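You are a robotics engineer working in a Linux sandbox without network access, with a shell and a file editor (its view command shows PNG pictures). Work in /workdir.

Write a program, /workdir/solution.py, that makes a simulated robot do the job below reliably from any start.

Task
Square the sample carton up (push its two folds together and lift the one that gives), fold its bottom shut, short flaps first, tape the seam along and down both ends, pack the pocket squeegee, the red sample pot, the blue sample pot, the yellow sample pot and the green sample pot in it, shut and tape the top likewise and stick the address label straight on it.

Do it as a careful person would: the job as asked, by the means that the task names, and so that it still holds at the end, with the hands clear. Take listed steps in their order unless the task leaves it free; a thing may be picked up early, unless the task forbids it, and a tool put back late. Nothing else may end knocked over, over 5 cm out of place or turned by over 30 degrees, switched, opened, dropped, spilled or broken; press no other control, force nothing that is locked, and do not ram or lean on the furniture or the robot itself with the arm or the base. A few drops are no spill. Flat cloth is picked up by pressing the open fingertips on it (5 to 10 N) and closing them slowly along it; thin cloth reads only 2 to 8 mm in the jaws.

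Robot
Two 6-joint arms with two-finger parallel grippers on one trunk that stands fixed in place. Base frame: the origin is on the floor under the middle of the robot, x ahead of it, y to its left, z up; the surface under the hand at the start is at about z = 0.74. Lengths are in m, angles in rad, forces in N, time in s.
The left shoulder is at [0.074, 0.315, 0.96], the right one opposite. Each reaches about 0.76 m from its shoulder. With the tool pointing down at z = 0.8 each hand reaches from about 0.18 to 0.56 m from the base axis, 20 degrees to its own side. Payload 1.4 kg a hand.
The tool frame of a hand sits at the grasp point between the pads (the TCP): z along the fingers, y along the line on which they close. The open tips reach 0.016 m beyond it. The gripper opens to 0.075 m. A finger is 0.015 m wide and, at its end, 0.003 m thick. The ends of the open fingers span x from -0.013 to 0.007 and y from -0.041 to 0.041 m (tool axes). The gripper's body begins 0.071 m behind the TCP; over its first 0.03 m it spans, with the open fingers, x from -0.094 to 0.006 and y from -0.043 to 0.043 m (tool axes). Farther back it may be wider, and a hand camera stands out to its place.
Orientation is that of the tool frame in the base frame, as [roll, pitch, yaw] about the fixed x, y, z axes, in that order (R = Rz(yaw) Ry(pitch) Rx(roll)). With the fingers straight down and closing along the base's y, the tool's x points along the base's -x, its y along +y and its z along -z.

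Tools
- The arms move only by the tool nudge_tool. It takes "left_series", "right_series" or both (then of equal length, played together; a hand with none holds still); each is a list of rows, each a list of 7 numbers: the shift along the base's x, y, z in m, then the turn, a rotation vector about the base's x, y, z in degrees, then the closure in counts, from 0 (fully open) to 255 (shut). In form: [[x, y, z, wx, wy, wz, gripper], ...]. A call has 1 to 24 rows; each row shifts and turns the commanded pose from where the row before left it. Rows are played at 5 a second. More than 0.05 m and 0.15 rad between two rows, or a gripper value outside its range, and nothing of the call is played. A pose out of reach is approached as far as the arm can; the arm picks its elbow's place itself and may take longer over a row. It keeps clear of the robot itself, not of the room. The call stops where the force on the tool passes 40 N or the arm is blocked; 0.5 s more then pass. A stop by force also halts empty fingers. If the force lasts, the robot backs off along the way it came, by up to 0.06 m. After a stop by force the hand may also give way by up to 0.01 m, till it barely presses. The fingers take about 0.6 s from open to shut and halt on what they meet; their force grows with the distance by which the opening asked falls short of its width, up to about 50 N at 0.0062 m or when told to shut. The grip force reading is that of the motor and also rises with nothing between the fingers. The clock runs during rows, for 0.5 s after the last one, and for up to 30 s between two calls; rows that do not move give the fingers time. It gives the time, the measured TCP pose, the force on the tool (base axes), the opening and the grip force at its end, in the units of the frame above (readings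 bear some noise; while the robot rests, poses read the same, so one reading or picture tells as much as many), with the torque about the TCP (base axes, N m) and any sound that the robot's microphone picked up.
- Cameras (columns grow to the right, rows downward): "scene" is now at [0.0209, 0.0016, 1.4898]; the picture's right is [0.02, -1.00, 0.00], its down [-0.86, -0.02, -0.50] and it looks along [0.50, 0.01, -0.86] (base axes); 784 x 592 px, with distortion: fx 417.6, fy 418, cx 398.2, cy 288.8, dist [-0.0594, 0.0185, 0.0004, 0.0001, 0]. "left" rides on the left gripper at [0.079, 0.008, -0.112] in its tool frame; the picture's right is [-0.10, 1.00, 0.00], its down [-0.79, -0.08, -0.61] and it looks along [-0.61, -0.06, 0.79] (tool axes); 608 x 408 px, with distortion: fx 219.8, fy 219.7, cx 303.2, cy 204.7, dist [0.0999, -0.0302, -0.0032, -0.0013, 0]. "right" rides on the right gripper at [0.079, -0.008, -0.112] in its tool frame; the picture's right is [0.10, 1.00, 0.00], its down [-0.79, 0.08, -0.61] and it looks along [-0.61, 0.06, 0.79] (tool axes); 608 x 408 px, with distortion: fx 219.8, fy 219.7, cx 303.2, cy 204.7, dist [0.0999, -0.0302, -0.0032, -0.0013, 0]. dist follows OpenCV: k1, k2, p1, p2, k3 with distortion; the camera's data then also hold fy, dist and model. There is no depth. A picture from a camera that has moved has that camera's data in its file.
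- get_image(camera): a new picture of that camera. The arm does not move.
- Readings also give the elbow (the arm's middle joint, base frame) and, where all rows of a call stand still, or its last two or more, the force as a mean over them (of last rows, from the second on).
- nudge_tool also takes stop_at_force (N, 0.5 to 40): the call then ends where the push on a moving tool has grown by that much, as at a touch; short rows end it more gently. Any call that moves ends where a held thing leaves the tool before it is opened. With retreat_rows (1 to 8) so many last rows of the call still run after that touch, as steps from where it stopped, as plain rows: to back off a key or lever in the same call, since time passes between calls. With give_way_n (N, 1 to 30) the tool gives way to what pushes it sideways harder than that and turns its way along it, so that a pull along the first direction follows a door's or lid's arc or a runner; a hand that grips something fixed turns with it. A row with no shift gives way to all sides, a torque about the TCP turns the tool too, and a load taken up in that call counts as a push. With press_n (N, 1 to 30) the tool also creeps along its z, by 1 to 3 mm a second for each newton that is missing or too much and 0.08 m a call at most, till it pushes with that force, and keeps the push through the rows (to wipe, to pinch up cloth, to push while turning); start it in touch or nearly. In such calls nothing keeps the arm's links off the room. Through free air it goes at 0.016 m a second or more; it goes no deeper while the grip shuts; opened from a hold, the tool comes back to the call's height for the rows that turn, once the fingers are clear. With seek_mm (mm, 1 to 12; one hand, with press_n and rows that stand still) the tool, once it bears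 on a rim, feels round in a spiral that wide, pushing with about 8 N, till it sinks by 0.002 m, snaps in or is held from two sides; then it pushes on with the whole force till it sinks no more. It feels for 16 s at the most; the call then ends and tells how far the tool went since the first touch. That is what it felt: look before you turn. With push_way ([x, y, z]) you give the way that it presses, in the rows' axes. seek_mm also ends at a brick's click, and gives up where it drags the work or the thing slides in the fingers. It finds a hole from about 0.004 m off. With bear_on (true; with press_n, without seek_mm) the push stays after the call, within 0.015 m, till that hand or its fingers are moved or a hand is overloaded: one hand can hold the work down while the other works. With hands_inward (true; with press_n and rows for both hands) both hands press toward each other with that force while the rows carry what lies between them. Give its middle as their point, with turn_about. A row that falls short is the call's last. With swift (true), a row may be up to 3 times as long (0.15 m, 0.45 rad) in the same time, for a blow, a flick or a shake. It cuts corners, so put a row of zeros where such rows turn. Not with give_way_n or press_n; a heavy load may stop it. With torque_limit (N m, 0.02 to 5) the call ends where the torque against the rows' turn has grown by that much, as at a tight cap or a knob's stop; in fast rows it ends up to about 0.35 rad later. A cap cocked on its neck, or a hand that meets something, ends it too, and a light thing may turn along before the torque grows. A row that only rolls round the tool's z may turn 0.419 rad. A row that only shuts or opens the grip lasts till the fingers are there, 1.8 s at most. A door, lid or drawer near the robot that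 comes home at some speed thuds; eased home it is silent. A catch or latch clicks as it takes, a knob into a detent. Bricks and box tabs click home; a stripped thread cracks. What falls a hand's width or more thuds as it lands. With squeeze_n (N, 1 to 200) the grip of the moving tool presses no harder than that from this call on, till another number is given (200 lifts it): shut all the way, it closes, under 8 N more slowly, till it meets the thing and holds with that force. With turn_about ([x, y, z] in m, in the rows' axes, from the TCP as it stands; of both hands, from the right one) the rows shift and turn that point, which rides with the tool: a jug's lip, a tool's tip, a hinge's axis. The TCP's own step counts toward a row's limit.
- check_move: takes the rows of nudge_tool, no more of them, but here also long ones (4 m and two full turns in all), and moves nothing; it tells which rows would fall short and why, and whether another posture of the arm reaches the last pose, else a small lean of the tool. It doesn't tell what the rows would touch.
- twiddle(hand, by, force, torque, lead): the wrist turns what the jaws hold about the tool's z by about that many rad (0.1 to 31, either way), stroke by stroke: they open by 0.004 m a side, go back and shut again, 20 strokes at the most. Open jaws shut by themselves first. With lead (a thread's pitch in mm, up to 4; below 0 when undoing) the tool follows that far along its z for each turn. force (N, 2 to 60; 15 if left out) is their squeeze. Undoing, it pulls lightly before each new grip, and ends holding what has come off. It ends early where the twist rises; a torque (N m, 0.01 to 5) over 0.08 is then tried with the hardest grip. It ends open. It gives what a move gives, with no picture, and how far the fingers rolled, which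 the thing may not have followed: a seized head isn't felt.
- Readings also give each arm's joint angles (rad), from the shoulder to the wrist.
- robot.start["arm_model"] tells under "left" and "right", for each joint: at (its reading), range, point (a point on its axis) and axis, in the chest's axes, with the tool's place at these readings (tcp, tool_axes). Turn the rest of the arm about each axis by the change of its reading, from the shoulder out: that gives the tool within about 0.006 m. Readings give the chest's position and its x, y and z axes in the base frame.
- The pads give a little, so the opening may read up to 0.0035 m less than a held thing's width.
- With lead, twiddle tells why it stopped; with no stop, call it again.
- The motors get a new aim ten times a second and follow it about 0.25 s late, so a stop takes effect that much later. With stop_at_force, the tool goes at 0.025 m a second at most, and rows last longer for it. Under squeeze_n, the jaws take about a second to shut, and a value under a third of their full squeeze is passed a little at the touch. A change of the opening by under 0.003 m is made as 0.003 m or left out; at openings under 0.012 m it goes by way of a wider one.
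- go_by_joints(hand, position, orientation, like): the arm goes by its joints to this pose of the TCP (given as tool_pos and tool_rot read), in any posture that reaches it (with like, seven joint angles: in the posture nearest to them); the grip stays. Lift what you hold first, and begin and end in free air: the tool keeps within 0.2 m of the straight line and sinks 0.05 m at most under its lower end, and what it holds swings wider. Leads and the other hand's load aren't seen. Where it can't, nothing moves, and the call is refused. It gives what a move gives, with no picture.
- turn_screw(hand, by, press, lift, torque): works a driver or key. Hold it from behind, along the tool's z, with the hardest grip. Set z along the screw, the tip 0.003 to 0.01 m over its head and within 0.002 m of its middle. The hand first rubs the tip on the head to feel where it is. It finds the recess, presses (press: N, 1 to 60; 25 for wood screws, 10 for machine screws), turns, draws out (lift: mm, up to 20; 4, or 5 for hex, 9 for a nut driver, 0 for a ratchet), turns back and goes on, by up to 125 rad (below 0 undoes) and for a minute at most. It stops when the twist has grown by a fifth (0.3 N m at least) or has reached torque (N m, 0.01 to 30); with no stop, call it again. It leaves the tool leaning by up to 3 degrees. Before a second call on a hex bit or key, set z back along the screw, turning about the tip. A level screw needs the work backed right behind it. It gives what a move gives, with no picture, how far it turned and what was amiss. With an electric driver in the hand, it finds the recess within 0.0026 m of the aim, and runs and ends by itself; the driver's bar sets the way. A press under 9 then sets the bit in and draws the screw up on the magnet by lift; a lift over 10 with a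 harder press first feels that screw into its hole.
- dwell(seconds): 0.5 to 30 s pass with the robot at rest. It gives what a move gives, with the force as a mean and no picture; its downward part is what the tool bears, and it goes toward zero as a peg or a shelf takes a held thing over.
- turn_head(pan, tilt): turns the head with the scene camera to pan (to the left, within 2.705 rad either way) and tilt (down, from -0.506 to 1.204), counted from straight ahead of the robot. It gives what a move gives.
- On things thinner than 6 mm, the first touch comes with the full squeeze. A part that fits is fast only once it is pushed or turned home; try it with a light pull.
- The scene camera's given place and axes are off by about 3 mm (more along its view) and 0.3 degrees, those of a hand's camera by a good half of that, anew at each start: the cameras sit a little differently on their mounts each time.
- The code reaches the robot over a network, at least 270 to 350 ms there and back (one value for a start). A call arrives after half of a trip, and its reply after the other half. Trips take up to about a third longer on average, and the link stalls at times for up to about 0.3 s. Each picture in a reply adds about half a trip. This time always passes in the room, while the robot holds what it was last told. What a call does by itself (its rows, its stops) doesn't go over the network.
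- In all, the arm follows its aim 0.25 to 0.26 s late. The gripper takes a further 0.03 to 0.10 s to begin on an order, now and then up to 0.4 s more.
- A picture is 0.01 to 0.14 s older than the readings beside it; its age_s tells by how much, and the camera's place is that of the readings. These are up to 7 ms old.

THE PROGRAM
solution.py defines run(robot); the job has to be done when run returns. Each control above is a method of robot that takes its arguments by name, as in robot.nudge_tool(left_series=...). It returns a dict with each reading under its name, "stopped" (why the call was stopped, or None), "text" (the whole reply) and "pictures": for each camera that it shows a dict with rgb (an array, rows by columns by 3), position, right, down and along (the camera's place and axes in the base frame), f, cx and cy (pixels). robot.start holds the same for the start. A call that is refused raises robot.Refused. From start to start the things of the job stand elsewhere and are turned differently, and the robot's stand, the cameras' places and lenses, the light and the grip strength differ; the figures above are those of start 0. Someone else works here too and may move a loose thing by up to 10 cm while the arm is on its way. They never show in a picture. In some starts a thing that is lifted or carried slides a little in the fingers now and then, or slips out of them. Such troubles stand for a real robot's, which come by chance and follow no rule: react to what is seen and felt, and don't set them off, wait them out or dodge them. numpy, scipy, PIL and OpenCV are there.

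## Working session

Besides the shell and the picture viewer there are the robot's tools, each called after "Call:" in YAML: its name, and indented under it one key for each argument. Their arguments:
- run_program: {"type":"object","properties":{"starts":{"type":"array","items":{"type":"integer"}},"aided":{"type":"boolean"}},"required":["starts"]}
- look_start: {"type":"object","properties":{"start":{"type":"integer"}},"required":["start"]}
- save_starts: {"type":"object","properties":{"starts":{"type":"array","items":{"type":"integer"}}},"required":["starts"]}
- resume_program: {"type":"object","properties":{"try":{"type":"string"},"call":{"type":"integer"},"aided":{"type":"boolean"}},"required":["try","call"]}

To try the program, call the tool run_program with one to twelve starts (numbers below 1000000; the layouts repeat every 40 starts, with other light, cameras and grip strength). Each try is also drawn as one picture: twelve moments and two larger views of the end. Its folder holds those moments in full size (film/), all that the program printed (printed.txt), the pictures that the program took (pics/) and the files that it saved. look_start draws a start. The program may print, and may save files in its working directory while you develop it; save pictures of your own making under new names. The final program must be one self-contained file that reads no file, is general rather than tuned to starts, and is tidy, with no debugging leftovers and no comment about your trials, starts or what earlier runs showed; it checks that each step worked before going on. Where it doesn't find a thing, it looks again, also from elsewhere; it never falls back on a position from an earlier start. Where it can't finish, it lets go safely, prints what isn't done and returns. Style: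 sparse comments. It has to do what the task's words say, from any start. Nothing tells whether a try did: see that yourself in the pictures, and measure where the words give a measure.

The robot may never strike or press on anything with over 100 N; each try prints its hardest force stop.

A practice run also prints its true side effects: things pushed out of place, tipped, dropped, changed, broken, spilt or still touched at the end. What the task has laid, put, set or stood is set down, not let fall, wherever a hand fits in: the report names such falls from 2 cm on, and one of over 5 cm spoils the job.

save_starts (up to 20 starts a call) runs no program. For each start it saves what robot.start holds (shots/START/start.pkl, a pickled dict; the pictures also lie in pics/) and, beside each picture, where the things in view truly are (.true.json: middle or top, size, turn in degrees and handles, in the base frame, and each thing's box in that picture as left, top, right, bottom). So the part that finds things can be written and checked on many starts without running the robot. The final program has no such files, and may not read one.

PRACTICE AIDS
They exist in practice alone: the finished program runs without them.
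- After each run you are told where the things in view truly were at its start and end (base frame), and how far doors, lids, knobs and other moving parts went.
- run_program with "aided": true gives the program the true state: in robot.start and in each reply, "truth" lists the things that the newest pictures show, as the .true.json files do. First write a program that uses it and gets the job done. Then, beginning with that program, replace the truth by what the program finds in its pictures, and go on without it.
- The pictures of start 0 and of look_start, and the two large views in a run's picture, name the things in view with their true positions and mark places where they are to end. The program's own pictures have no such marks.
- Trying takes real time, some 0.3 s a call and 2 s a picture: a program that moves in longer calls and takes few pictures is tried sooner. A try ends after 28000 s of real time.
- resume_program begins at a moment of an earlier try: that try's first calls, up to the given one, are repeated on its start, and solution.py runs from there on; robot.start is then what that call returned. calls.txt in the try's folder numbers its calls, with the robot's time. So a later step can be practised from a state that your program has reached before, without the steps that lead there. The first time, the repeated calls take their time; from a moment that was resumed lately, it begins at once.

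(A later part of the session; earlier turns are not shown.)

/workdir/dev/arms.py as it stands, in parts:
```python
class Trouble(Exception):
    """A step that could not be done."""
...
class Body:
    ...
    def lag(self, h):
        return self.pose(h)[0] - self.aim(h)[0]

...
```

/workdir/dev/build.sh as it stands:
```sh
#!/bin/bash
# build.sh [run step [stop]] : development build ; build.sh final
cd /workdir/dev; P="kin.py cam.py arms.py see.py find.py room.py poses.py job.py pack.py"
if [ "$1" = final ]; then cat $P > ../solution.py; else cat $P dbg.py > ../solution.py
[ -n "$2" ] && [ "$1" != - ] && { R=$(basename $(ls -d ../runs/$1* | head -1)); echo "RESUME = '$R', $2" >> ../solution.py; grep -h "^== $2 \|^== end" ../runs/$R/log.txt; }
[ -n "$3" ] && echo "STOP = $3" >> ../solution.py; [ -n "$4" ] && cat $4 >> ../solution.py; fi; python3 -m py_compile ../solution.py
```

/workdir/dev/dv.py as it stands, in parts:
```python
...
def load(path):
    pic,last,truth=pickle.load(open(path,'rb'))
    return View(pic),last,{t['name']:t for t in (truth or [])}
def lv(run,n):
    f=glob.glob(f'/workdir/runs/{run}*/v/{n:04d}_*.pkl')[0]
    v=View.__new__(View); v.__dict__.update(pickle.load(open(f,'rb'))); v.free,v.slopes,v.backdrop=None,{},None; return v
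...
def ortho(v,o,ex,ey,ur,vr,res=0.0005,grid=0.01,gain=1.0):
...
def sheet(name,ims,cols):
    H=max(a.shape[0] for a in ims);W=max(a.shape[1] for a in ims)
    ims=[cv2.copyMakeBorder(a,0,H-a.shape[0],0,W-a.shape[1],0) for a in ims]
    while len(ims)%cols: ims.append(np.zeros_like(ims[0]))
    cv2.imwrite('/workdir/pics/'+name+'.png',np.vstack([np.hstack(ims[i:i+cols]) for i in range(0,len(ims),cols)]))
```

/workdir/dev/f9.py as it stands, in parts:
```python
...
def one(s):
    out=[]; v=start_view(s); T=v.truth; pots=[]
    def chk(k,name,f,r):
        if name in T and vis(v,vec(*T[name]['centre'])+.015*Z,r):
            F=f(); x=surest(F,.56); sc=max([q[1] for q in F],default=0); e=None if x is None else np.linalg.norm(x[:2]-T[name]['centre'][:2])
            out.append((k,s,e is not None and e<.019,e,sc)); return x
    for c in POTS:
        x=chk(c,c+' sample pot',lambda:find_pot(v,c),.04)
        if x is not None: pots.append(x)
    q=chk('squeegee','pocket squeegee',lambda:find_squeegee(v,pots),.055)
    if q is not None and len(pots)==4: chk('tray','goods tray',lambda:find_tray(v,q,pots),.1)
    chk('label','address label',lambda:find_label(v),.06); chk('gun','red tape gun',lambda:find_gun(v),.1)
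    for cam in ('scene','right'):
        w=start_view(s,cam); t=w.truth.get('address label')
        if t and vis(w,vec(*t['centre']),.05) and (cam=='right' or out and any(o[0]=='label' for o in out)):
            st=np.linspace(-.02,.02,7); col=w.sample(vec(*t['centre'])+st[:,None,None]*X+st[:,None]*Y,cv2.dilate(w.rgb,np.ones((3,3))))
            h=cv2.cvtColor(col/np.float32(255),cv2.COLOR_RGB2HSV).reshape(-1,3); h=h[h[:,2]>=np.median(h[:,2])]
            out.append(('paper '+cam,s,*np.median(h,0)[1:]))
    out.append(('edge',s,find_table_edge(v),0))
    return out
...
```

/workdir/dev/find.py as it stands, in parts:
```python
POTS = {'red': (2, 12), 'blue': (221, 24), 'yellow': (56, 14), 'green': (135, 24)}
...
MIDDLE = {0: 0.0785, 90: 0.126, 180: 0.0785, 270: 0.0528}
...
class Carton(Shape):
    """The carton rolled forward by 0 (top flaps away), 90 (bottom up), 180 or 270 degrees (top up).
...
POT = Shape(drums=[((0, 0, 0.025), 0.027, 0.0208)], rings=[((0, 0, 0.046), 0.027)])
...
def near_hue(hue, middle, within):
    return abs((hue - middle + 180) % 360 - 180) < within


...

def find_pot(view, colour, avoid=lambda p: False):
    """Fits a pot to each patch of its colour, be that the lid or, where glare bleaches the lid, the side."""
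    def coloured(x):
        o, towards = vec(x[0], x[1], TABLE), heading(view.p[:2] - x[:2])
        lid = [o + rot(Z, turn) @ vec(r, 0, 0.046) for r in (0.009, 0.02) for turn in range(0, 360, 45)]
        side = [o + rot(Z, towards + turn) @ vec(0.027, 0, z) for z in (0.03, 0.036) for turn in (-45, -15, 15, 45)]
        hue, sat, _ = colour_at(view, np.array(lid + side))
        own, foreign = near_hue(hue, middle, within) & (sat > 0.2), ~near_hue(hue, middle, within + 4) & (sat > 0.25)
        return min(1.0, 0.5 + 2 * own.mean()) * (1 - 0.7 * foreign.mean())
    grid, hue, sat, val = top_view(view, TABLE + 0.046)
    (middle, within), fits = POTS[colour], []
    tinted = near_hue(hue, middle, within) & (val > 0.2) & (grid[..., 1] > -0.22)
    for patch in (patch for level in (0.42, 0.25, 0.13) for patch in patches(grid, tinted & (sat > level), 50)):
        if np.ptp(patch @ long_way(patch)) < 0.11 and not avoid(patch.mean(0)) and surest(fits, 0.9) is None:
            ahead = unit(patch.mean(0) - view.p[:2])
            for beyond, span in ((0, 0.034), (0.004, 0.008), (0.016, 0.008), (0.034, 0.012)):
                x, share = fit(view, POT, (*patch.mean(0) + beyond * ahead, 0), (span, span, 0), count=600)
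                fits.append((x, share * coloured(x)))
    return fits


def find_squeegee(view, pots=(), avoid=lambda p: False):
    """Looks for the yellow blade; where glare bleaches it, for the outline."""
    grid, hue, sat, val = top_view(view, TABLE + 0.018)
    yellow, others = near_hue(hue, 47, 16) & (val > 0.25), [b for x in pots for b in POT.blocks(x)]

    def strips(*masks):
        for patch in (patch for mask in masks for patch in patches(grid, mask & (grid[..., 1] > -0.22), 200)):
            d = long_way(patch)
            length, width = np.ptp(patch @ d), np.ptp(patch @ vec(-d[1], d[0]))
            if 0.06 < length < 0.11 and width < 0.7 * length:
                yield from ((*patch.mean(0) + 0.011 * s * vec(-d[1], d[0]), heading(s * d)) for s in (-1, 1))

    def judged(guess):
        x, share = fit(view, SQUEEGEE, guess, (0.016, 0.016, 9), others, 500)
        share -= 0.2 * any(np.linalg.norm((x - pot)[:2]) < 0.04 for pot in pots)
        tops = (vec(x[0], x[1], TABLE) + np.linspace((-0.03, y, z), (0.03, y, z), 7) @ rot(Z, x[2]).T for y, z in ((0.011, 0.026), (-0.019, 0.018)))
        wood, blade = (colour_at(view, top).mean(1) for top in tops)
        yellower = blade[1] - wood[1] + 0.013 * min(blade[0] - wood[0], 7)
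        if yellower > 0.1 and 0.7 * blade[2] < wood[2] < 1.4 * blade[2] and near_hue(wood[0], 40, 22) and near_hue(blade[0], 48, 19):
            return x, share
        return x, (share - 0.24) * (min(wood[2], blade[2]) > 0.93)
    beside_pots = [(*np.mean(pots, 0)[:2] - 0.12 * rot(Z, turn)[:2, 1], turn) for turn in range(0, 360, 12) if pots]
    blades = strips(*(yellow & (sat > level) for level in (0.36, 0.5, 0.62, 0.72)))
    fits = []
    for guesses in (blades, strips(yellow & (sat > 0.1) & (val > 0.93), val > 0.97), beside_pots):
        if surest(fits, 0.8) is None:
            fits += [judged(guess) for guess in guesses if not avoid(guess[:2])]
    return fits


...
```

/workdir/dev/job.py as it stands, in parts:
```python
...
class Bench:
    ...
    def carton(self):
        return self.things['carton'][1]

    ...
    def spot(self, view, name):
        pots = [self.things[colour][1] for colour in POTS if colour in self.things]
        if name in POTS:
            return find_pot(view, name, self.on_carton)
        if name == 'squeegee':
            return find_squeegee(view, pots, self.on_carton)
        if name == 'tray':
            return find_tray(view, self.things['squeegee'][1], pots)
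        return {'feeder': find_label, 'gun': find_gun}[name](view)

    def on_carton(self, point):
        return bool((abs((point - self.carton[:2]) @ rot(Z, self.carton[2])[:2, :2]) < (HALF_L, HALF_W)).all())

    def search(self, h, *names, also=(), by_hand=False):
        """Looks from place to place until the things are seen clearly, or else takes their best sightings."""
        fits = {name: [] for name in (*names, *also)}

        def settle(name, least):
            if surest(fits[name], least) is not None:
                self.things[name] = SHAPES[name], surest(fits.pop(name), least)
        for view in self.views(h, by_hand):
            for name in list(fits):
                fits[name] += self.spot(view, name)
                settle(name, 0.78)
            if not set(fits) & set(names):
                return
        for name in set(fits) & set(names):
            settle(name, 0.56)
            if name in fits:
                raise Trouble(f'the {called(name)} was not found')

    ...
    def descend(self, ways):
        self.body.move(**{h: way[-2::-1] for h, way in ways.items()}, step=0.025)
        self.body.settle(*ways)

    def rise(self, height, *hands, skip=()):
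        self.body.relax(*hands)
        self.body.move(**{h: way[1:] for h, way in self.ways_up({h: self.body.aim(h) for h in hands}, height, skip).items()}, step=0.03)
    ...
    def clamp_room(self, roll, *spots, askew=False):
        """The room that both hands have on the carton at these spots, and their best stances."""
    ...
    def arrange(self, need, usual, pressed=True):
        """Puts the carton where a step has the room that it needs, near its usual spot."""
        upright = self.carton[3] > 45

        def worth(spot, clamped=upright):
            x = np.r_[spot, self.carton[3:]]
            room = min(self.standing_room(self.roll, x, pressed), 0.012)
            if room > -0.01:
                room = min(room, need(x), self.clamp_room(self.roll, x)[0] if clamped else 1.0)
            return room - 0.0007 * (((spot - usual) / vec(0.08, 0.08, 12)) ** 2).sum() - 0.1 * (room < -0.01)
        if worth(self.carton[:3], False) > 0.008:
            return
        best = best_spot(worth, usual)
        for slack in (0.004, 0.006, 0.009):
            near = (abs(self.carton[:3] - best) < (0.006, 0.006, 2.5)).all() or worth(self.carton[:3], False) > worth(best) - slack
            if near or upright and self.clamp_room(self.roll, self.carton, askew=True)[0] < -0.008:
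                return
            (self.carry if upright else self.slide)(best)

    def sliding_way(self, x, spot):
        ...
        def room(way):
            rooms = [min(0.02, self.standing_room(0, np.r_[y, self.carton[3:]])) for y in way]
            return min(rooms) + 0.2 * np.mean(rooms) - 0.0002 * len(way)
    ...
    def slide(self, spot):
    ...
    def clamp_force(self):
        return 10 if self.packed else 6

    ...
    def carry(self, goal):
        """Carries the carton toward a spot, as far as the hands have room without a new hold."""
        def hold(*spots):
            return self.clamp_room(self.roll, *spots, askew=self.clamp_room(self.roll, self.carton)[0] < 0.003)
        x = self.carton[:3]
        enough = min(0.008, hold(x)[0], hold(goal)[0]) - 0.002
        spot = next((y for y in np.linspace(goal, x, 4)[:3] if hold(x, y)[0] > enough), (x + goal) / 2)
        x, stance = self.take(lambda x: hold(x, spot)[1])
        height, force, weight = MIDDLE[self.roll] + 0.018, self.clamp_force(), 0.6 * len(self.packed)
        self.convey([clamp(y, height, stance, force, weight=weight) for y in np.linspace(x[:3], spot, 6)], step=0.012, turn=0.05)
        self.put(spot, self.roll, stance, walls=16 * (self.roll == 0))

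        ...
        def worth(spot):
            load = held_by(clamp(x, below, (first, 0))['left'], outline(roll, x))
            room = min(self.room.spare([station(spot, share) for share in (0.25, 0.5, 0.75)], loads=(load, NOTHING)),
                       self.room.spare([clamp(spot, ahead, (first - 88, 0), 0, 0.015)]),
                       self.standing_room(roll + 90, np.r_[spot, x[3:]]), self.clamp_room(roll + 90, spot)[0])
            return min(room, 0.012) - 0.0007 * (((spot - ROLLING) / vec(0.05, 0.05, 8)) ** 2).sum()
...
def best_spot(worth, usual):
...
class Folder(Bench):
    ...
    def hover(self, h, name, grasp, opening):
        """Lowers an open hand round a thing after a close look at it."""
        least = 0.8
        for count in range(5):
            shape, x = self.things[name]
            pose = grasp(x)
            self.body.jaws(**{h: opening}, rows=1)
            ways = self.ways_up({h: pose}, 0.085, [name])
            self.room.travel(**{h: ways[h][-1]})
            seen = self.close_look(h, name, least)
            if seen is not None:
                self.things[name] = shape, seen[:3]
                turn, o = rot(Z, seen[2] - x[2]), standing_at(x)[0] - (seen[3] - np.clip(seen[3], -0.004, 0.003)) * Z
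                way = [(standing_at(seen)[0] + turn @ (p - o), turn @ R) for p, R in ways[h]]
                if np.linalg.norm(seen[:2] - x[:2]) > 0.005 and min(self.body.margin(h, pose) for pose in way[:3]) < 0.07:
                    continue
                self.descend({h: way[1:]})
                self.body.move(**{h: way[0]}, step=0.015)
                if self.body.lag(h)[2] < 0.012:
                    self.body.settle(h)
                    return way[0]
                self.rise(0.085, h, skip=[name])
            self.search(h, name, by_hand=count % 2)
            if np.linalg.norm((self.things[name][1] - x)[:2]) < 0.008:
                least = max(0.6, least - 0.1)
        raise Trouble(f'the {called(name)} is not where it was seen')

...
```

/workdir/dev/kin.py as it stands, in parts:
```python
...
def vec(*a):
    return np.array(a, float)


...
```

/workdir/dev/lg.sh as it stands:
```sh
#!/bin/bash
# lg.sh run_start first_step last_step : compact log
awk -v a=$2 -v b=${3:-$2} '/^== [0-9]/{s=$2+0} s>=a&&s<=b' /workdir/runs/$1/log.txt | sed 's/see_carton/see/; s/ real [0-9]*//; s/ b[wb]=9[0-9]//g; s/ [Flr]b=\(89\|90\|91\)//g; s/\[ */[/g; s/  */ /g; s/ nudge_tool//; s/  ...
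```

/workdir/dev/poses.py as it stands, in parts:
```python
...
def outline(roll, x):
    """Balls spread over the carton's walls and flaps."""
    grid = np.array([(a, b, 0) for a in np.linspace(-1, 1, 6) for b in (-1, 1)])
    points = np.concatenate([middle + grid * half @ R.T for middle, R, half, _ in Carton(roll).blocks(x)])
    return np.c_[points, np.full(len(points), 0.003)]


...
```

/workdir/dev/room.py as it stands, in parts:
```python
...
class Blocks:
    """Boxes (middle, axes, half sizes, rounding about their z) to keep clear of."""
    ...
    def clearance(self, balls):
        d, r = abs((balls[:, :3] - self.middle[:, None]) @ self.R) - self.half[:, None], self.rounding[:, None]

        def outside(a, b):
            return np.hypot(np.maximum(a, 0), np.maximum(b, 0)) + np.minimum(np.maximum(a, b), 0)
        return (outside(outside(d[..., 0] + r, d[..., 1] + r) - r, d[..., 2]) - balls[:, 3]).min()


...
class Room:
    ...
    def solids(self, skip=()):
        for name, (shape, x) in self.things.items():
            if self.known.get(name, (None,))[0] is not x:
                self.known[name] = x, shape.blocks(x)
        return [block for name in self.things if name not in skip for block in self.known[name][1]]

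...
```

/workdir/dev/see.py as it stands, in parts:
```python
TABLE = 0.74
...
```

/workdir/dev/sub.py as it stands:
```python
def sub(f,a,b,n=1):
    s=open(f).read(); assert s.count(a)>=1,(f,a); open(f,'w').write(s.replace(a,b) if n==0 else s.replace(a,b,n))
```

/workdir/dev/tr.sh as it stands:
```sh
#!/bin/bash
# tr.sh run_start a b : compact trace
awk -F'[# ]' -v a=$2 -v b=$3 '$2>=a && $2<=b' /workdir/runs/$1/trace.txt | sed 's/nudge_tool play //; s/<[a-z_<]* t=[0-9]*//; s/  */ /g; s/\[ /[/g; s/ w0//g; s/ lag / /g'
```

```bash
cd /workdir/dev; python3 - <<'E'
from sub import sub
sub('job.py','''step=0.025)
        self.body.settle(*ways)
''','''step=0.025)
        if max(self.body.lag(h)[2] for h in ways) > 0.014:
            raise Trouble('a hand came down on something')
        self.body.settle(*ways)
''')
sub('job.py','''        best = best_spot(worth, usual)
        for slack in (0.004, 0.006, 0.009):
            near = (abs(self.carton[:3] - best) < (0.006, 0.006, 2.5)).all() or worth(self.carton[:3], False) > worth(best) - slack
            if near or upright and self.clamp_room(self.roll, self.carton, askew=True)[0] < -0.008:
                return
            (self.carry if upright else self.slide)(best)
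''','''        best = aim = best_spot(worth, usual)
        play = vec(0.006, 0.006, 2.5)
        for slack in (0.004, 0.006, 0.008):
            now = worth(self.carton[:3], False)
            if now > worth(best) - slack or (upright or now > 0) and (abs(self.carton[:3] - best) < play).all():
                return
            if not upright:
                self.slide(aim)
                aim = best + np.clip(aim - self.carton[:3], -play, play)
            elif self.clamp_room(self.roll, self.carton, askew=True)[0] > -0.008:
                self.carry(best)
''')
E
./tr.sh 083_start89 583 592 | cut -c1-120; grep -n "#58[0-9]\|#59[0-5]" -B1 ../runs/083_start89/log.txt | cut -c1-150 | head; cat > g1.py <<'E'
from dv import *
last=None
for f in sorted(glob.glob('/workdir/runs/083_start88/v/*.pkl')):
    T=pickle.load(open(f,'rb'))['truth']
    t=T.get('pocket squeegee')
    if t:
        c=(*np.round(t['centre'][:2],3),t['yaw'])
        if c!=last: print(f[-14:],c)
        last=c
    if int(f.split('/')[-1][:4])>480: break
E
./r g1.py
```

```text
#584 hover 
#585 hover | l [581 261 872] [3 -1 2] 1d F [-1 0 0] w68 
#587 descend | l [595 260 853] [3 -4 48] 1d F [-7 2 0] w68 
#588 descend | l [590 261 805] [-2 -3 -1] 0d F [7 -1 0] w68 
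#589 descend | l [593 264 810] [1 0 4] 0d F [-9 1 -1] w68 
#590 descend | l [589 265 802] [-3 1 -4] 0d F [-11 1 0] w68 
#591 hover | l [592 264 787] [0 0 2] 0d F [4 0 0] w68 
#592 hover | l [592 264 784] [0 1 -1] 0d F [-11 2 0] w68 
64-  #560 hover red [615 344 0.0] err [14 0 0.0] 1.0
65:  #580 see_carton [382 -20 -76.3 88.1 0 -25 0 -25] 0.73  | T lt=-26 rt=-22
--
70-  grip blue [-90.   0.   6.] room 17
71:  #587 nudge_tool ["left hand out of reach, approached as far as the arm can: row 2 (row 2: the arm can't take that pose from this posture; short b
72:  !! #588 descend<hover<pick left margin 0.00 at 0/3 j4
73:  #592 hover blue [592 260 0.0] err [11 -1 0.0] 0.96
0003_scene.pkl (np.float64(0.519), np.float64(0.109), 16.0)
0139_scene.pkl (np.float64(0.519), np.float64(0.11), 16.0)
0199_scene.pkl (np.float64(0.513), np.float64(0.113), 15.0)
0442_scene.pkl (np.float64(0.471), np.float64(0.136), 3.0)
0465_scene.pkl (np.float64(0.501), np.float64(0.423), 14.0)
0479_scene.pkl (np.float64(0.373), np.float64(-0.02), -54.0)
0493_scene.pkl (np.float64(0.377), np.float64(-0.023), -52.0)
```

```bash
cd /workdir/dev; python3 - <<'E'
from sub import sub
sub('job.py',"for pose in way[:3]) < 0.07","for pose in way[:-1]) < 0.07")
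E
cat > g1.py <<'E'
from dv import *
last={}
for f in sorted(glob.glob('/workdir/runs/083_start88/v/*.pkl')):
    T=pickle.load(open(f,'rb'))['truth']; n=int(f.split('/')[-1][:4])
    for k in ('pocket squeegee','goods tray','green sample pot'):
        t=T.get(k)
        if t:
            c=(*np.round(t['centre'][:2],3).tolist(),t['yaw'])
            if k not in last or np.abs(np.subtract(c,last[k][1])[:2]).max()>.002: print(k,last.get(k,(0,))[0],n,c); last[k]=n,c
            last[k]=n,last[k][1]
    if n>450: break
E
./r g1.py; set -f; W=130 ./lg.sh 083_start88 3 7 | grep -v "search\|hover\|still"
```

```text
pocket squeegee 0 3 (0.519, 0.109, 16.0)
green sample pot 0 3 (0.523, 0.279, 28.0)
pocket squeegee 187 199 (0.513, 0.113, 15.0)
green sample pot 187 199 (0.522, 0.283, 26.0)
pocket squeegee 432 442 (0.471, 0.136, 3.0)
goods tray 0 442 (0.472, 0.215, -1.0)
green sample pot 432 442 (0.516, 0.299, 14.0)
pocket squeegee 447 465 (0.501, 0.423, 14.0)
== 3 fold the short bottom flaps call 171 t=387
 arranged [436 -74 -92.1] need 29 stand 13 clamp 65
 #184 see [437 -72 -91.9 89.1 0 105 0 92] 0.82 | T
== 4 fold the long bottom flaps call 184 t=446
 #199 see [429 -56 -39.7 89.1 0 88 0 88] 0.87 | T 
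 arranged [429 -56 -39.7] need 11 stand 9 clamp 12
 !! #203 descend<begin<fold_far right margin 0.04 at 2/3 j4
 !! #204 descend<begin<fold_far right margin 0.04 at 0/1 j4
 !! #205 descend<begin<fold_far right margin 0.04 at 0/1 j4
 !! #228 fold_far<fold_long<attempt right margin 0.02 at 0/1 j4
 !! #229 rise<finish<fold_long right margin 0.05 at 0/3 j4
 #231 see [428 -61 -39.1 89.1 -1 88 49 88] 0.83 | T 
 arranged [428 -61 -39.1] need 11 stand 9 clamp 10
 #263 see [428 -64 -38.5 89.1 54 88 54 88] 0.87 | T Fb=53
== 5 tape the bottom call 263 t=635
 arranged [428 -64 -38.5] need 9 stand 9 clamp 2
 #290 see [428 -64 -38.5 89.1 54 88 54 88] 0.89 | T 
 #304 see [426 -64 -38.6 89.1 90 88 90 88] 0.88 | T [426 -66 866] 50.8 lw=90
 #351 ['heard: snap']
 #368 see [432 -64 -36.4 89.1 90 88 90 88] 0.79 | T 
 taped 0.8
 taped 0.5
== 6 stand it upright call 368 t=825
 #381 see [457 -89 -89.8 89.1 90 90 90 90] 0.78 | T
 arranged [457 -89 -89.8] need 48 stand 23 clamp 62
 #399 see [411 -91 -90.7 89.1 0 0 0 0] 0.87 | T 
 arranged [411 -91 -90.7] need 21 stand 22 clamp 62
 #417 see [437 -80 -91.0 89.1 0 0 0 0] 0.79 | T rw=90
== 7 open its top call 417 t=928
 arranged [437 -80 -91.0] need 29 stand 13 clamp 38
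 #429 see [437 -80 -90.8 90.2 0 -24 0 -23] 0.86 | T rt=-25 rw=90
```

```bash
cd /workdir/dev; ./tr.sh 083_start88 430 442 | cut -c1-150; set -f; W=130 ./lg.sh 083_start88 8 8 | head -4; set +f; cat > g2.py <<'E'
from dv import *
sheet('a',[lv('083_start88',n).rgb[120:420,150:620,::-1] for n in (432,442)],2)
v=lv('083_start88',432); print({k:x[1][:3].round(3) for k,x in v.things.items()})
E
./r g2.py; grep -n "^def clamp" -A16 poses.py
```

```text
#430 begin 
#431 begin | l [432 74 886] [-4 2 2] 1d F [2 0 0] | r [423 -238 883] [-1 -5 2] 0d F [3 0 1] 
#433 descend | l [436 57 808] [0 -1 3] 0d F [2 1 1] | r [427 -218 804] [0 0 2] 0d F [-1 0 0] 
#434 descend | l [436 58 805] [0 0 0] 0d F [1 0 1] | r [426 -218 801] [-1 0 -1] 0d F [-1 0 0] 
#435 take | l [434 38 805] [-2 0 0] 1d F [-2 6 0] | r [427 -196 801] [0 1 -1] 1d F [0 -7 0] 
#436 convey | l [412 46 818] [-2 -1 -5] 1d F [4 4 -1] | r [427 -188 816] [-3 0 -3] 1d F [-3 -5 1] 
#437 convey | l [371 61 819] [0 -1 -4] 1d F [1 4 -1] | r [432 -166 815] [-4 -1 -5] 1d F [1 -6 -3] 
#438 convey | l [328 72 821] [0 0 -2] 0d F [0 4 0] | r [438 -136 817] [-3 -1 -2] 1d F [0 -5 0] 
#439 put | l [314 91 801] [-4 0 -4] 1d F [1 0 -2] | r [450 -155 798] [-1 0 -3] 0d F [-2 1 1] 
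#440 rise | l [308 100 881] [-4 -1 -4] 1d F [0 -1 -1] | r [455 -168 879] [-1 -1 -1] 1d F [7 -3 -1] 
#441 park 
== 8 pack the squeegee call 429 t=960
 #442 see [390 -33 -61.9 90.2 0 -24 0 -23] 0.76 | T rt=-19
 arranged [390 -33 -61.9] need 9 stand 11 clamp 31
 search squeegee [473 136 2.9] err [2 -0 -0.1]
{'carton': array([  0.437,  -0.08 , -90.82 ]), 'red': array([0.46 , 0.178, 0.   ]), 'blue': array([0.543, 0.198, 0.   ]), 'yellow': array([0.439, 0.261, 0.   ]), 'green': array([0.523, 0.28 , 0.   ]), 'squeegee': array([ 0.521,  0.11 , 15.115]), 'tray': array([ 0.5 ,  0.19, 13.59]), 'feeder': array([  0.685,  -0.446, -90.497]), 'gun': array([ 0.55 , -0.586, 23.718])}
101:def clamp(x, height, stance, force=0.0, gap=0.0, weight=0.0):
102-    """Both closed hands on the middles of the end walls. The stance is a pitch and a turn, for both or for each."""
103-    c, u, w = axes_of(x, height)
104-    return {h: touch(c - SIDE[h] * (HALF_L + gap) * u, rot(Z, turn) @ rot(u, pitch) @ leaning(-SIDE[h] * u, 42, -w),
105-                     force * SIDE[h] * u + weight / 2 * Z)
106-            for h, (pitch, turn) in zip(SIDE, np.broadcast_to(stance, (2, 2)))}
107-
108-
109-def on_short_flap(h, rim, angle, moment=0.0):
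110-    c, u, w = rim
111-    n, a = -SIDE[h] * u, np.radians(angle)
112-    out, lever = n * np.cos(a) + Z * np.sin(a), np.interp(angle, (80, 135), (0.06, 0.042))
113-    point = c + HALF_L * n + lever * (Z * np.cos(a) - n * np.sin(a)) + 0.003 * out - 0.032 * w
114-    return touch(point, leaning(n, np.interp(angle, (0, 90, 135), (35, 28, 16)), -w), -moment / lever * out)
115-
116-
117-def inside_short_flap(h, rim, angle, moment=0.0):
```

View /workdir/pics/a.png

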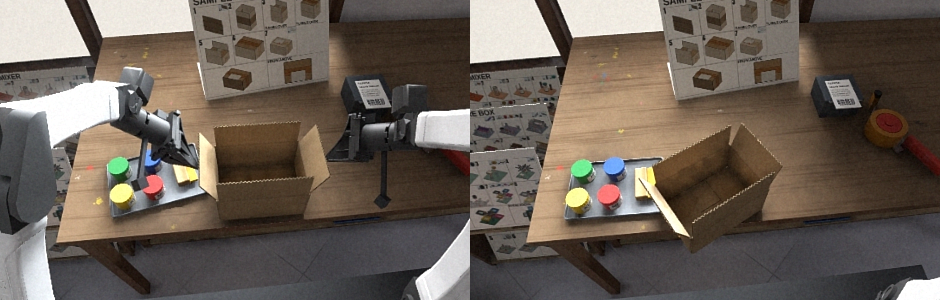

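```bash
cd /workdir/dev; grep -n "^def outline" -A8 poses.py; python3 - <<'E'
from sub import sub
sub('job.py','''        height, force, weight = MIDDLE[self.roll] + 0.018, self.clamp_force(), 0.6 * len(self.packed)
''','''        swept = np.concatenate([outline(self.roll, y) for y in np.linspace(x, np.r_[spot, x[3:]], 12)])
        blocks = Blocks(self.room.blocks(['carton']))
        lift = max((0.018, 0.028, 0.042, 0.065), key=lambda up: min(0.004, blocks.clearance(swept + vec(0, 0, up - 0.008, 0))) - 0.05 * up)
        height, force, weight = MIDDLE[self.roll] + lift, self.clamp_force(), 0.6 * len(self.packed)
''')
E
./build.sh 083_start88 8 10
```

```text
23:def outline(roll, x):
24-    """Balls spread over the carton's walls and flaps."""
25-    grid = np.array([(a, b, 0) for a in np.linspace(-1, 1, 6) for b in (-1, 1)])
26-    points = np.concatenate([middle + grid * half @ R.T for middle, R, half, _ in Carton(roll).blocks(x)])
27-    return np.c_[points, np.full(len(points), 0.003)]
28-
29-
30-def axes_of(x, height=0.0):
31-    """The carton's middle at a height over the table, its long axis (to the right) and its short one (away)."""
== 8 pack the squeegee call 429 t=960 real 1093
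== end call 959 t=2061 real 2483
```

Call:
resume_program:
  try: "083_start88"
  call: 429
  aided: true

```text
start 88: the program ran to its end; ended at 1184 s after 115 calls; force stops 0; side effects: none; picture: runs/093_start88/film.png
truly, at the start (base frame, m): sample carton middle [0.542, -0.137, 0.742], turned -93.0 degrees; pocket squeegee middle [0.519, 0.109, 0.755], turned 16.0 degrees; sample carton inside top [0.497, -0.134, 0.818], turned -93.0 degrees; red sample pot middle [0.459, 0.176, 0.765], turned 1.0 degrees; blue sample pot middle [0.543, 0.196, 0.765], turned 10.0 degrees; yellow sample pot middle [0.439, 0.259, 0.765], turned 19.0 degrees; green sample pot middle [0.523, 0.279, 0.765], turned 28.0 degrees; address label middle [0.684, -0.45, 0.815], turned -90.0 degrees; sample carton right bottom flap middle [0.447, -0.312, 0.744], turned to -0.0 degrees (shut 90.0, open 0.0); sample carton back bottom flap middle [0.445, -0.281, 0.751], turned to 0.0 degrees (shut 90.0, open 0.0); red tape gun middle [0.544, -0.584, 0.769], turned 10.0 degrees; sample carton back wall middle [0.534, -0.286, 0.751], turned to 178.0 degrees (shut 90.0, open 0.0); goods tray middle [0.501, 0.186, 0.746], turned 13.0 degrees
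truly, at the end (base frame, m): sample carton middle [0.455, 0.0, 0.792], turned -61.0 degrees; pocket squeegee middle [0.355, 0.01, 0.758], turned -54.0 degrees; sample carton inside top [0.388, -0.037, 0.748], turned -61.0 degrees; red sample pot middle [0.428, -0.02, 0.765], turned -49.0 degrees; blue sample pot middle [0.539, 0.2, 0.765], turned 9.0 degrees; yellow sample pot middle [0.438, 0.266, 0.765], turned 17.0 degrees; green sample pot middle [0.522, 0.283, 0.765], turned 26.0 degrees; address label middle [0.684, -0.45, 0.815], turned -90.0 degrees; red tape gun middle [0.549, -0.586, 0.769], turned 23.0 degrees; sample carton right top flap middle [0.446, -0.142, 0.875], turned to -19.8 degrees (shut 90.0, open 0.0)
truly, parts that move: sample carton right bottom flap turns from 90 (shut) to 0 (open) degrees: -0 at the start, -0 to 149.4 on the way, 89.9 at the end; sample carton back bottom flap turns from 90 (shut) to 0 (open) degrees: 0 at the start, 0 to 90.4 on the way, 90.2 at the end; sample carton back wall turns from 90 (shut) to 0 (open) degrees: 178 at the start, 45 to 178 on the way, 90.2 at the end; sample carton left bottom flap turns from 90 (shut) to 0 (open) degrees: 0 at the start, 0 to 150.1 on the way, 89.9 at the end; sample carton front bottom flap turns from 90 (shut) to 0 (open) degrees: 0 at the start, -0.4 to 90.4 on the way, 90.2 at the end; sample carton left wall turns from 90 (shut) to 0 (open) degrees: 2 at the start, 2 to 135 on the way, 89.8 at the end; sample carton left top flap turns from 90 (shut) to 0 (open) degrees: 0 at the start, -44.2 to 1.1 on the way, -23.6 at the end; sample carton front top flap turns from 90 (shut) to 0 (open) degrees: 0 at the start, -2.6 to 3.4 on the way, 1 at the end
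```

```bash
cd /workdir/dev; set -f; W=130 ./lg.sh 093_start88 8 9 | grep -v "see \|still"; W=150 ./lg.sh 083_start89 15 15 | head -24; set +f; ./build.sh 083_start89 15
```

```text
== 8 pack the squeegee call 430 t=960
 arranged [393 -30 -61.0] need 10 stand 9 clamp 31
 search squeegee [449 323 211.0] err [-64 210 -164.0]
 grip squeegee [31. -8. 1. -0.] room 5
 search squeegee [498 114 12.8] err [-15 1 -2.2]
 grip squeegee [5. -3. 9. 0.] room 6
 #477 hover squeegee [512 114 13.3] err [-1 1 -1.7] 0.92
 put_in True {'s': '[-19 -7 758.0 4.0 12]'}
== 9 pack the red pot call 498 t=1096
 arranged [389 -35 -61.0] need 9 stand 8 clamp 27
 search red [456 192 0.0] err [0 2 0.0]
 grip red [-10. 0. 6. 0.] room 9
 #523 hover red [452 192 0.0] err [-4 2 0.0] 0.97
 put_in True {'s': '[-55 -8 758.0 0.0 7]', 'r': '[7 42 765.0 0.0 0]'}
== end call 544 t=1184
== 15 tape the top call 792 t=1797
 arranged [427 -101 -55.7] need 15 stand 26 clamp 16
 #799 hover gun [530 -567 25.5] err [-5 -2 0.5] 1.02
 #801 ['stopped in row 6 (right hand): the held thing left the tool; the commanded pose is now the measured one']
 ** #801 TROUBLE an arm was stopped play<move<rise<take_gun<tape<attempt
 #816 see [427 -101 -55.7 88.1 59 88 53 88] 0.82 | T [430 -99 792] -144.0 bt=53 rt=89
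 arranged [427 -101 -55.7] need 15 stand 26 clamp 16
 search gun [534 -613 57.7] err [-4 0 2.7]
 !! #834 hover<lift_gun<take_gun right margin -1.01 at 19/20 j4
 !! #836 descend<hover<lift_gun right margin -1.06 at 2/3 j4
 !! #837 descend<hover<lift_gun right margin -1.06 at 0/1 j4
 !! #838 descend<hover<lift_gun right margin -1.06 at 0/1 j4
 !! #839 hover<lift_gun<take_gun right margin -1.09 at 0/1 j4
 !! #840 hover<lift_gun<take_gun right margin -1.09 at 0/1 j4
 !! #841 hover<lift_gun<take_gun right margin -1.09 at 0/1 j4
 #841 hover gun [533 -615 56.1] err [-5 -2 1.1] 1.04
 !! #844 rise<lift_gun<take_gun right margin -1.04 at 0/4 j4
 !! #845 park<views<search right margin 0.01 at 0/20 j4
 search gun [535 -613 57.8] err [-3 0 2.8]
 !! #848 hover<lift_gun<take_gun right margin -1.01 at 19/20 j4
 !! #850 descend<hover<lift_gun right margin -1.03 at 2/3 j4
 !! #851 descend<hover<lift_gun right margin -1.03 at 0/1 j4
 !! #852 descend<hover<lift_gun right margin -1.03 at 0/1 j4
 !! #853 hover<lift_gun<take_gun right margin -1.07 at 0/1 j4
== 15 tape the top call 792 t=1797 real 2047
```

Call:
resume_program:
  try: "083_start89"
  call: 792
  aided: true

```text
start 89: the program ran to its end; ended at 2182 s after 203 calls; force stops 0; side effects: none; picture: runs/094_start89/film.png
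truly, at the start (base frame, m): sample carton middle [0.478, -0.06, 0.742], turned -109.0 degrees; pocket squeegee middle [0.514, 0.322, 0.755], turned -101.0 degrees; sample carton inside top [0.436, -0.045, 0.818], turned -109.0 degrees; red sample pot middle [0.601, 0.344, 0.765], turned -116.0 degrees; blue sample pot middle [0.581, 0.261, 0.765], turned -107.0 degrees; yellow sample pot middle [0.684, 0.324, 0.765], turned -98.0 degrees; green sample pot middle [0.663, 0.24, 0.765], turned -89.0 degrees; address label middle [0.588, -0.368, 0.815], turned -100.0 degrees; sample carton back bottom flap middle [0.344, -0.172, 0.751], turned to 0.0 degrees (shut 90.0, open 0.0); sample carton front bottom flap middle [0.394, -0.03, 0.742], turned to 0.0 degrees (shut 90.0, open 0.0); sample carton left bottom flap middle [0.408, -0.003, 0.748], turned to 0.0 degrees (shut 90.0, open 0.0); sample carton right bottom flap middle [0.338, -0.201, 0.744], turned to -0.0 degrees (shut 90.0, open 0.0); sample carton back wall middle [0.428, -0.201, 0.751], turned to 178.0 degrees (shut 90.0, open 0.0); sample carton left wall middle [0.488, -0.032, 0.748], turned to 2.0 degrees (shut 90.0, open 0.0); sample carton left top flap middle [0.568, -0.06, 0.748], turned to 0.0 degrees (shut 90.0, open 0.0); sample carton back top flap middle [0.512, -0.231, 0.751], turned to 0.0 degrees (shut 90.0, open 0.0)
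truly, at the end (base frame, m): sample carton middle [0.49, -0.056, 0.792], turned -91.0 degrees; pocket squeegee middle [0.411, 0.001, 0.758], turned -88.0 degrees; sample carton inside top [0.414, -0.055, 0.748], turned -91.0 degrees; red sample pot middle [0.457, -0.063, 0.766], turned 142.0 degrees; yellow sample pot middle [0.46, -0.133, 0.768], turned 176.0 degrees; address label middle [0.388, -0.058, 0.845], turned 0.0 degrees; red tape gun middle [0.514, -0.542, 0.769], turned -7.0 degrees; sample carton right wall middle [0.412, -0.165, 0.792], turned to 87.5 degrees (shut 90.0, open 0.0); label feeder middle [0.614, -0.372, 0.777], turned -100.0 degrees; sample carton right top flap middle [0.411, -0.127, 0.839], turned to 89.9 degrees (shut 90.0, open 0.0)
truly, parts that move: sample carton back bottom flap turns from 90 (shut) to 0 (open) degrees: 0 at the start, -1.4 to 90.4 on the way, 90 at the end; sample carton front bottom flap turns from 90 (shut) to 0 (open) degrees: 0 at the start, -0.9 to 90.4 on the way, 90 at the end; sample carton left bottom flap turns from 90 (shut) to 0 (open) degrees: 0 at the start, 0 to 150.2 on the way, 89.7 at the end; sample carton right bottom flap turns from 90 (shut) to 0 (open) degrees: -0 at the start, -0.1 to 150.2 on the way, 89.7 at the end; sample carton back wall turns from 90 (shut) to 0 (open) degrees: 178 at the start, 45 to 178 on the way, 92.5 at the end; sample carton left wall turns from 90 (shut) to 0 (open) degrees: 2 at the start, 2 to 135 on the way, 87.5 at the end; sample carton left top flap turns from 90 (shut) to 0 (open) degrees: 0 at the start, -48.6 to 151.5 on the way, 92 at the end; sample carton back top flap turns from 90 (shut) to 0 (open) degrees: 0 at the start, -21.1 to 90.4 on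 the way, 90.2 at the end
```

```bash
cd /workdir/dev; set -f; W=130 ./lg.sh 094_start89 15 17 | grep -v "see \|still" | head -24; set +f; cat > f20.py <<'E'
from dv import *
ims=[]
for f in sorted(glob.glob('/workdir/runs/093_start88/v/*'))[3:14]:
    n=int(f.split('/')[-1][:4]); v=lv('093_start88',n); pots=[v.things[c][1] for c in POTS]
    print(f[-14:],[(np.round(x,3).tolist(),round(float(s),2)) for x,s in sorted(find_squeegee(v,pots),key=lambda f:-f[1])[:2]])
    ims.append(ortho(v,vec(.5,.2,TABLE+.02),-Y,X,(-.17,.17),(-.13,.1),res=.0012,grid=0.1))
sheet('a',ims[:8],4)
E
./r f20.py
```

```text
== 15 tape the top call 793 t=1798
 arranged [427 -101 -55.6] need 15 stand 26 clamp 16
 search gun [531 -566 27.2] err [-4 -1 2.2]
 #804 hover gun [530 -567 25.4] err [-5 -2 0.4] 1.0
 #806 ['stopped in row 6 (right hand): the held thing left the tool; the commanded pose is now the measured one']
 ** #806 TROUBLE an arm was stopped play<move<rise<take_gun<tape<attempt
 arranged [427 -101 -55.9] need 15 stand 26 clamp 16
 search gun [524 -599 35.5] err [-4 -1 2.5]
 #824 hover gun [532 -598 32.9] err [4 0 -0.1] 1.02
 #840 hover gun [514 -573 26.2] err [-5 -4 0.2] 1.03
 #867 ['heard: snap, rip']
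 #905 ['heard: snap, rip']
 #906 ['heard: snap']
 taped 1.0
 taped 0.6
== 16 stick the label on call 922 t=2033
 arranged [411 -59 -90.1] need 37 stand 18 clamp 60
 search feeder [584 -369 -100.5] err [-4 -1 -0.5]
 paper 1.00
 #953 look [413 -58 792] -90.5 bt=90 Ft=90 lt=92 lw=88 rt=90 rw=88
 paper 1.00
 paper 1.00
== 17 lay the tape gun as it lay call 975 t=2146
 search gun [530 -566 27.3] err [-3 -1 2.3]
0446_scene.pkl [([0.449, 0.323, 211.041], 0.65), ([0.606, -0.175, -152.25], 0.47)]
0448_scene.pkl [([0.445, 0.321, 208.861], 0.64), ([0.343, 0.037, -113.003], 0.0)]
0450_scene.pkl [([0.454, 0.327, 206.102], 0.6), ([0.528, 0.118, 10.888], 0.0)]
/0452_left.pkl [([0.498, 0.114, 12.754], 0.6), ([0.498, 0.114, 12.605], 0.6)]
/0454_left.pkl [([0.519, 0.116, 15.922], 0.63), ([0.515, 0.125, 15.509], 0.56)]
/0456_left.pkl [([0.496, 0.115, 14.998], 0.57), ([0.496, 0.115, 15.019], 0.57)]
/0459_left.pkl [([0.526, 0.123, 12.684], 0.57), ([0.526, 0.123, 12.674], 0.57)]
0462_scene.pkl [([0.454, 0.325, 210.275], 0.63), ([0.524, 0.119, 5.052], 0.0)]
0464_scene.pkl [([0.429, 0.31, 215.323], 0.68), ([0.445, 0.32, 211.338], 0.64)]
0466_scene.pkl [([0.454, 0.327, 205.65], 0.61), ([0.528, 0.118, 10.913], 0.0)]
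/0468_left.pkl [([0.498, 0.114, 12.813], 0.83), ([0.498, 0.114, 12.677], 0.83)]
```

View /workdir/pics/a.png

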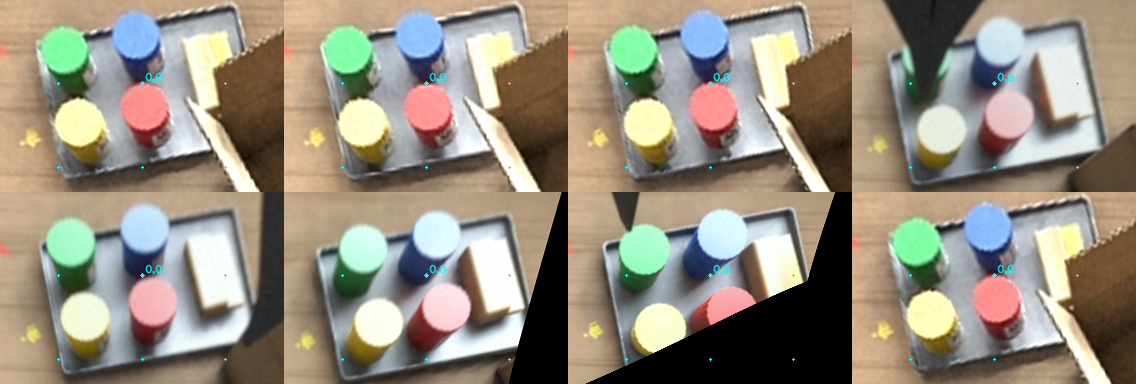

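```bash
cd /workdir/dev; python3 - <<'E'
from sub import sub
sub('job.py','''                fits[name] += self.spot(view, name)
''','''                fits[name] += [(x, score + self.credit(name, x)) for x, score in self.spot(view, name)]
''')
sub('job.py','''    def on_carton(self, point):''','''    def credit(self, name, x):
        """A thing is likeliest where it was last seen."""
        if name not in self.things:
            return 0.0
        return np.interp(np.linalg.norm((x - self.things[name][1])[:2]), (0.008, 0.016, 0.12, 0.16), (0.07, 0, 0, -0.12))

    def on_carton(self, point):''')
sub('job.py',"find_squeegee(view, pots, self.on_carton)","find_squeegee(view, pots, self.room.solids([name, 'tray']), self.on_carton)")
sub('find.py',"def find_squeegee(view, pots=(), avoid=lambda p: False):","def find_squeegee(view, pots, others, avoid):")
sub('find.py',"def find_pot(view, colour, avoid=lambda p: False):","def find_pot(view, colour, avoid):")
sub('find.py',"yellow, others = near_hue(hue, 47, 16) & (val > 0.25), [b for x in pots for b in POT.blocks(x)]","yellow = near_hue(hue, 47, 16) & (val > 0.25)")
sub('f9.py',"find_pot(v,c)","find_pot(v,c,lambda p:False)")
sub('f9.py',"find_squeegee(v,pots)","find_squeegee(v,pots,[b for x in pots for b in POT.blocks(x)],lambda p:False)")
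sub('f20.py',"find_squeegee(v,pots)","find_squeegee(v,pots,[b for x in pots for b in POT.blocks(x)]+Carton(270).blocks(v.things['carton'][1]),lambda p:False)")
E
./r f20.py | head -5; ./build.sh - 0 99
```

```text
0446_scene.pkl [([0.449, 0.323, 211.041], 0.65), ([0.4, -0.127, -61.621], 0.0)]
0448_scene.pkl [([0.445, 0.321, 208.861], 0.64), ([0.344, 0.027, -92.948], 0.0)]
0450_scene.pkl [([0.454, 0.327, 206.102], 0.6), ([0.514, 0.113, 14.105], 0.0)]
/0452_left.pkl [([0.498, 0.114, 12.754], 0.6), ([0.498, 0.114, 12.605], 0.6)]
/0454_left.pkl [([0.519, 0.116, 15.922], 0.63), ([0.515, 0.125, 15.509], 0.56)]
```

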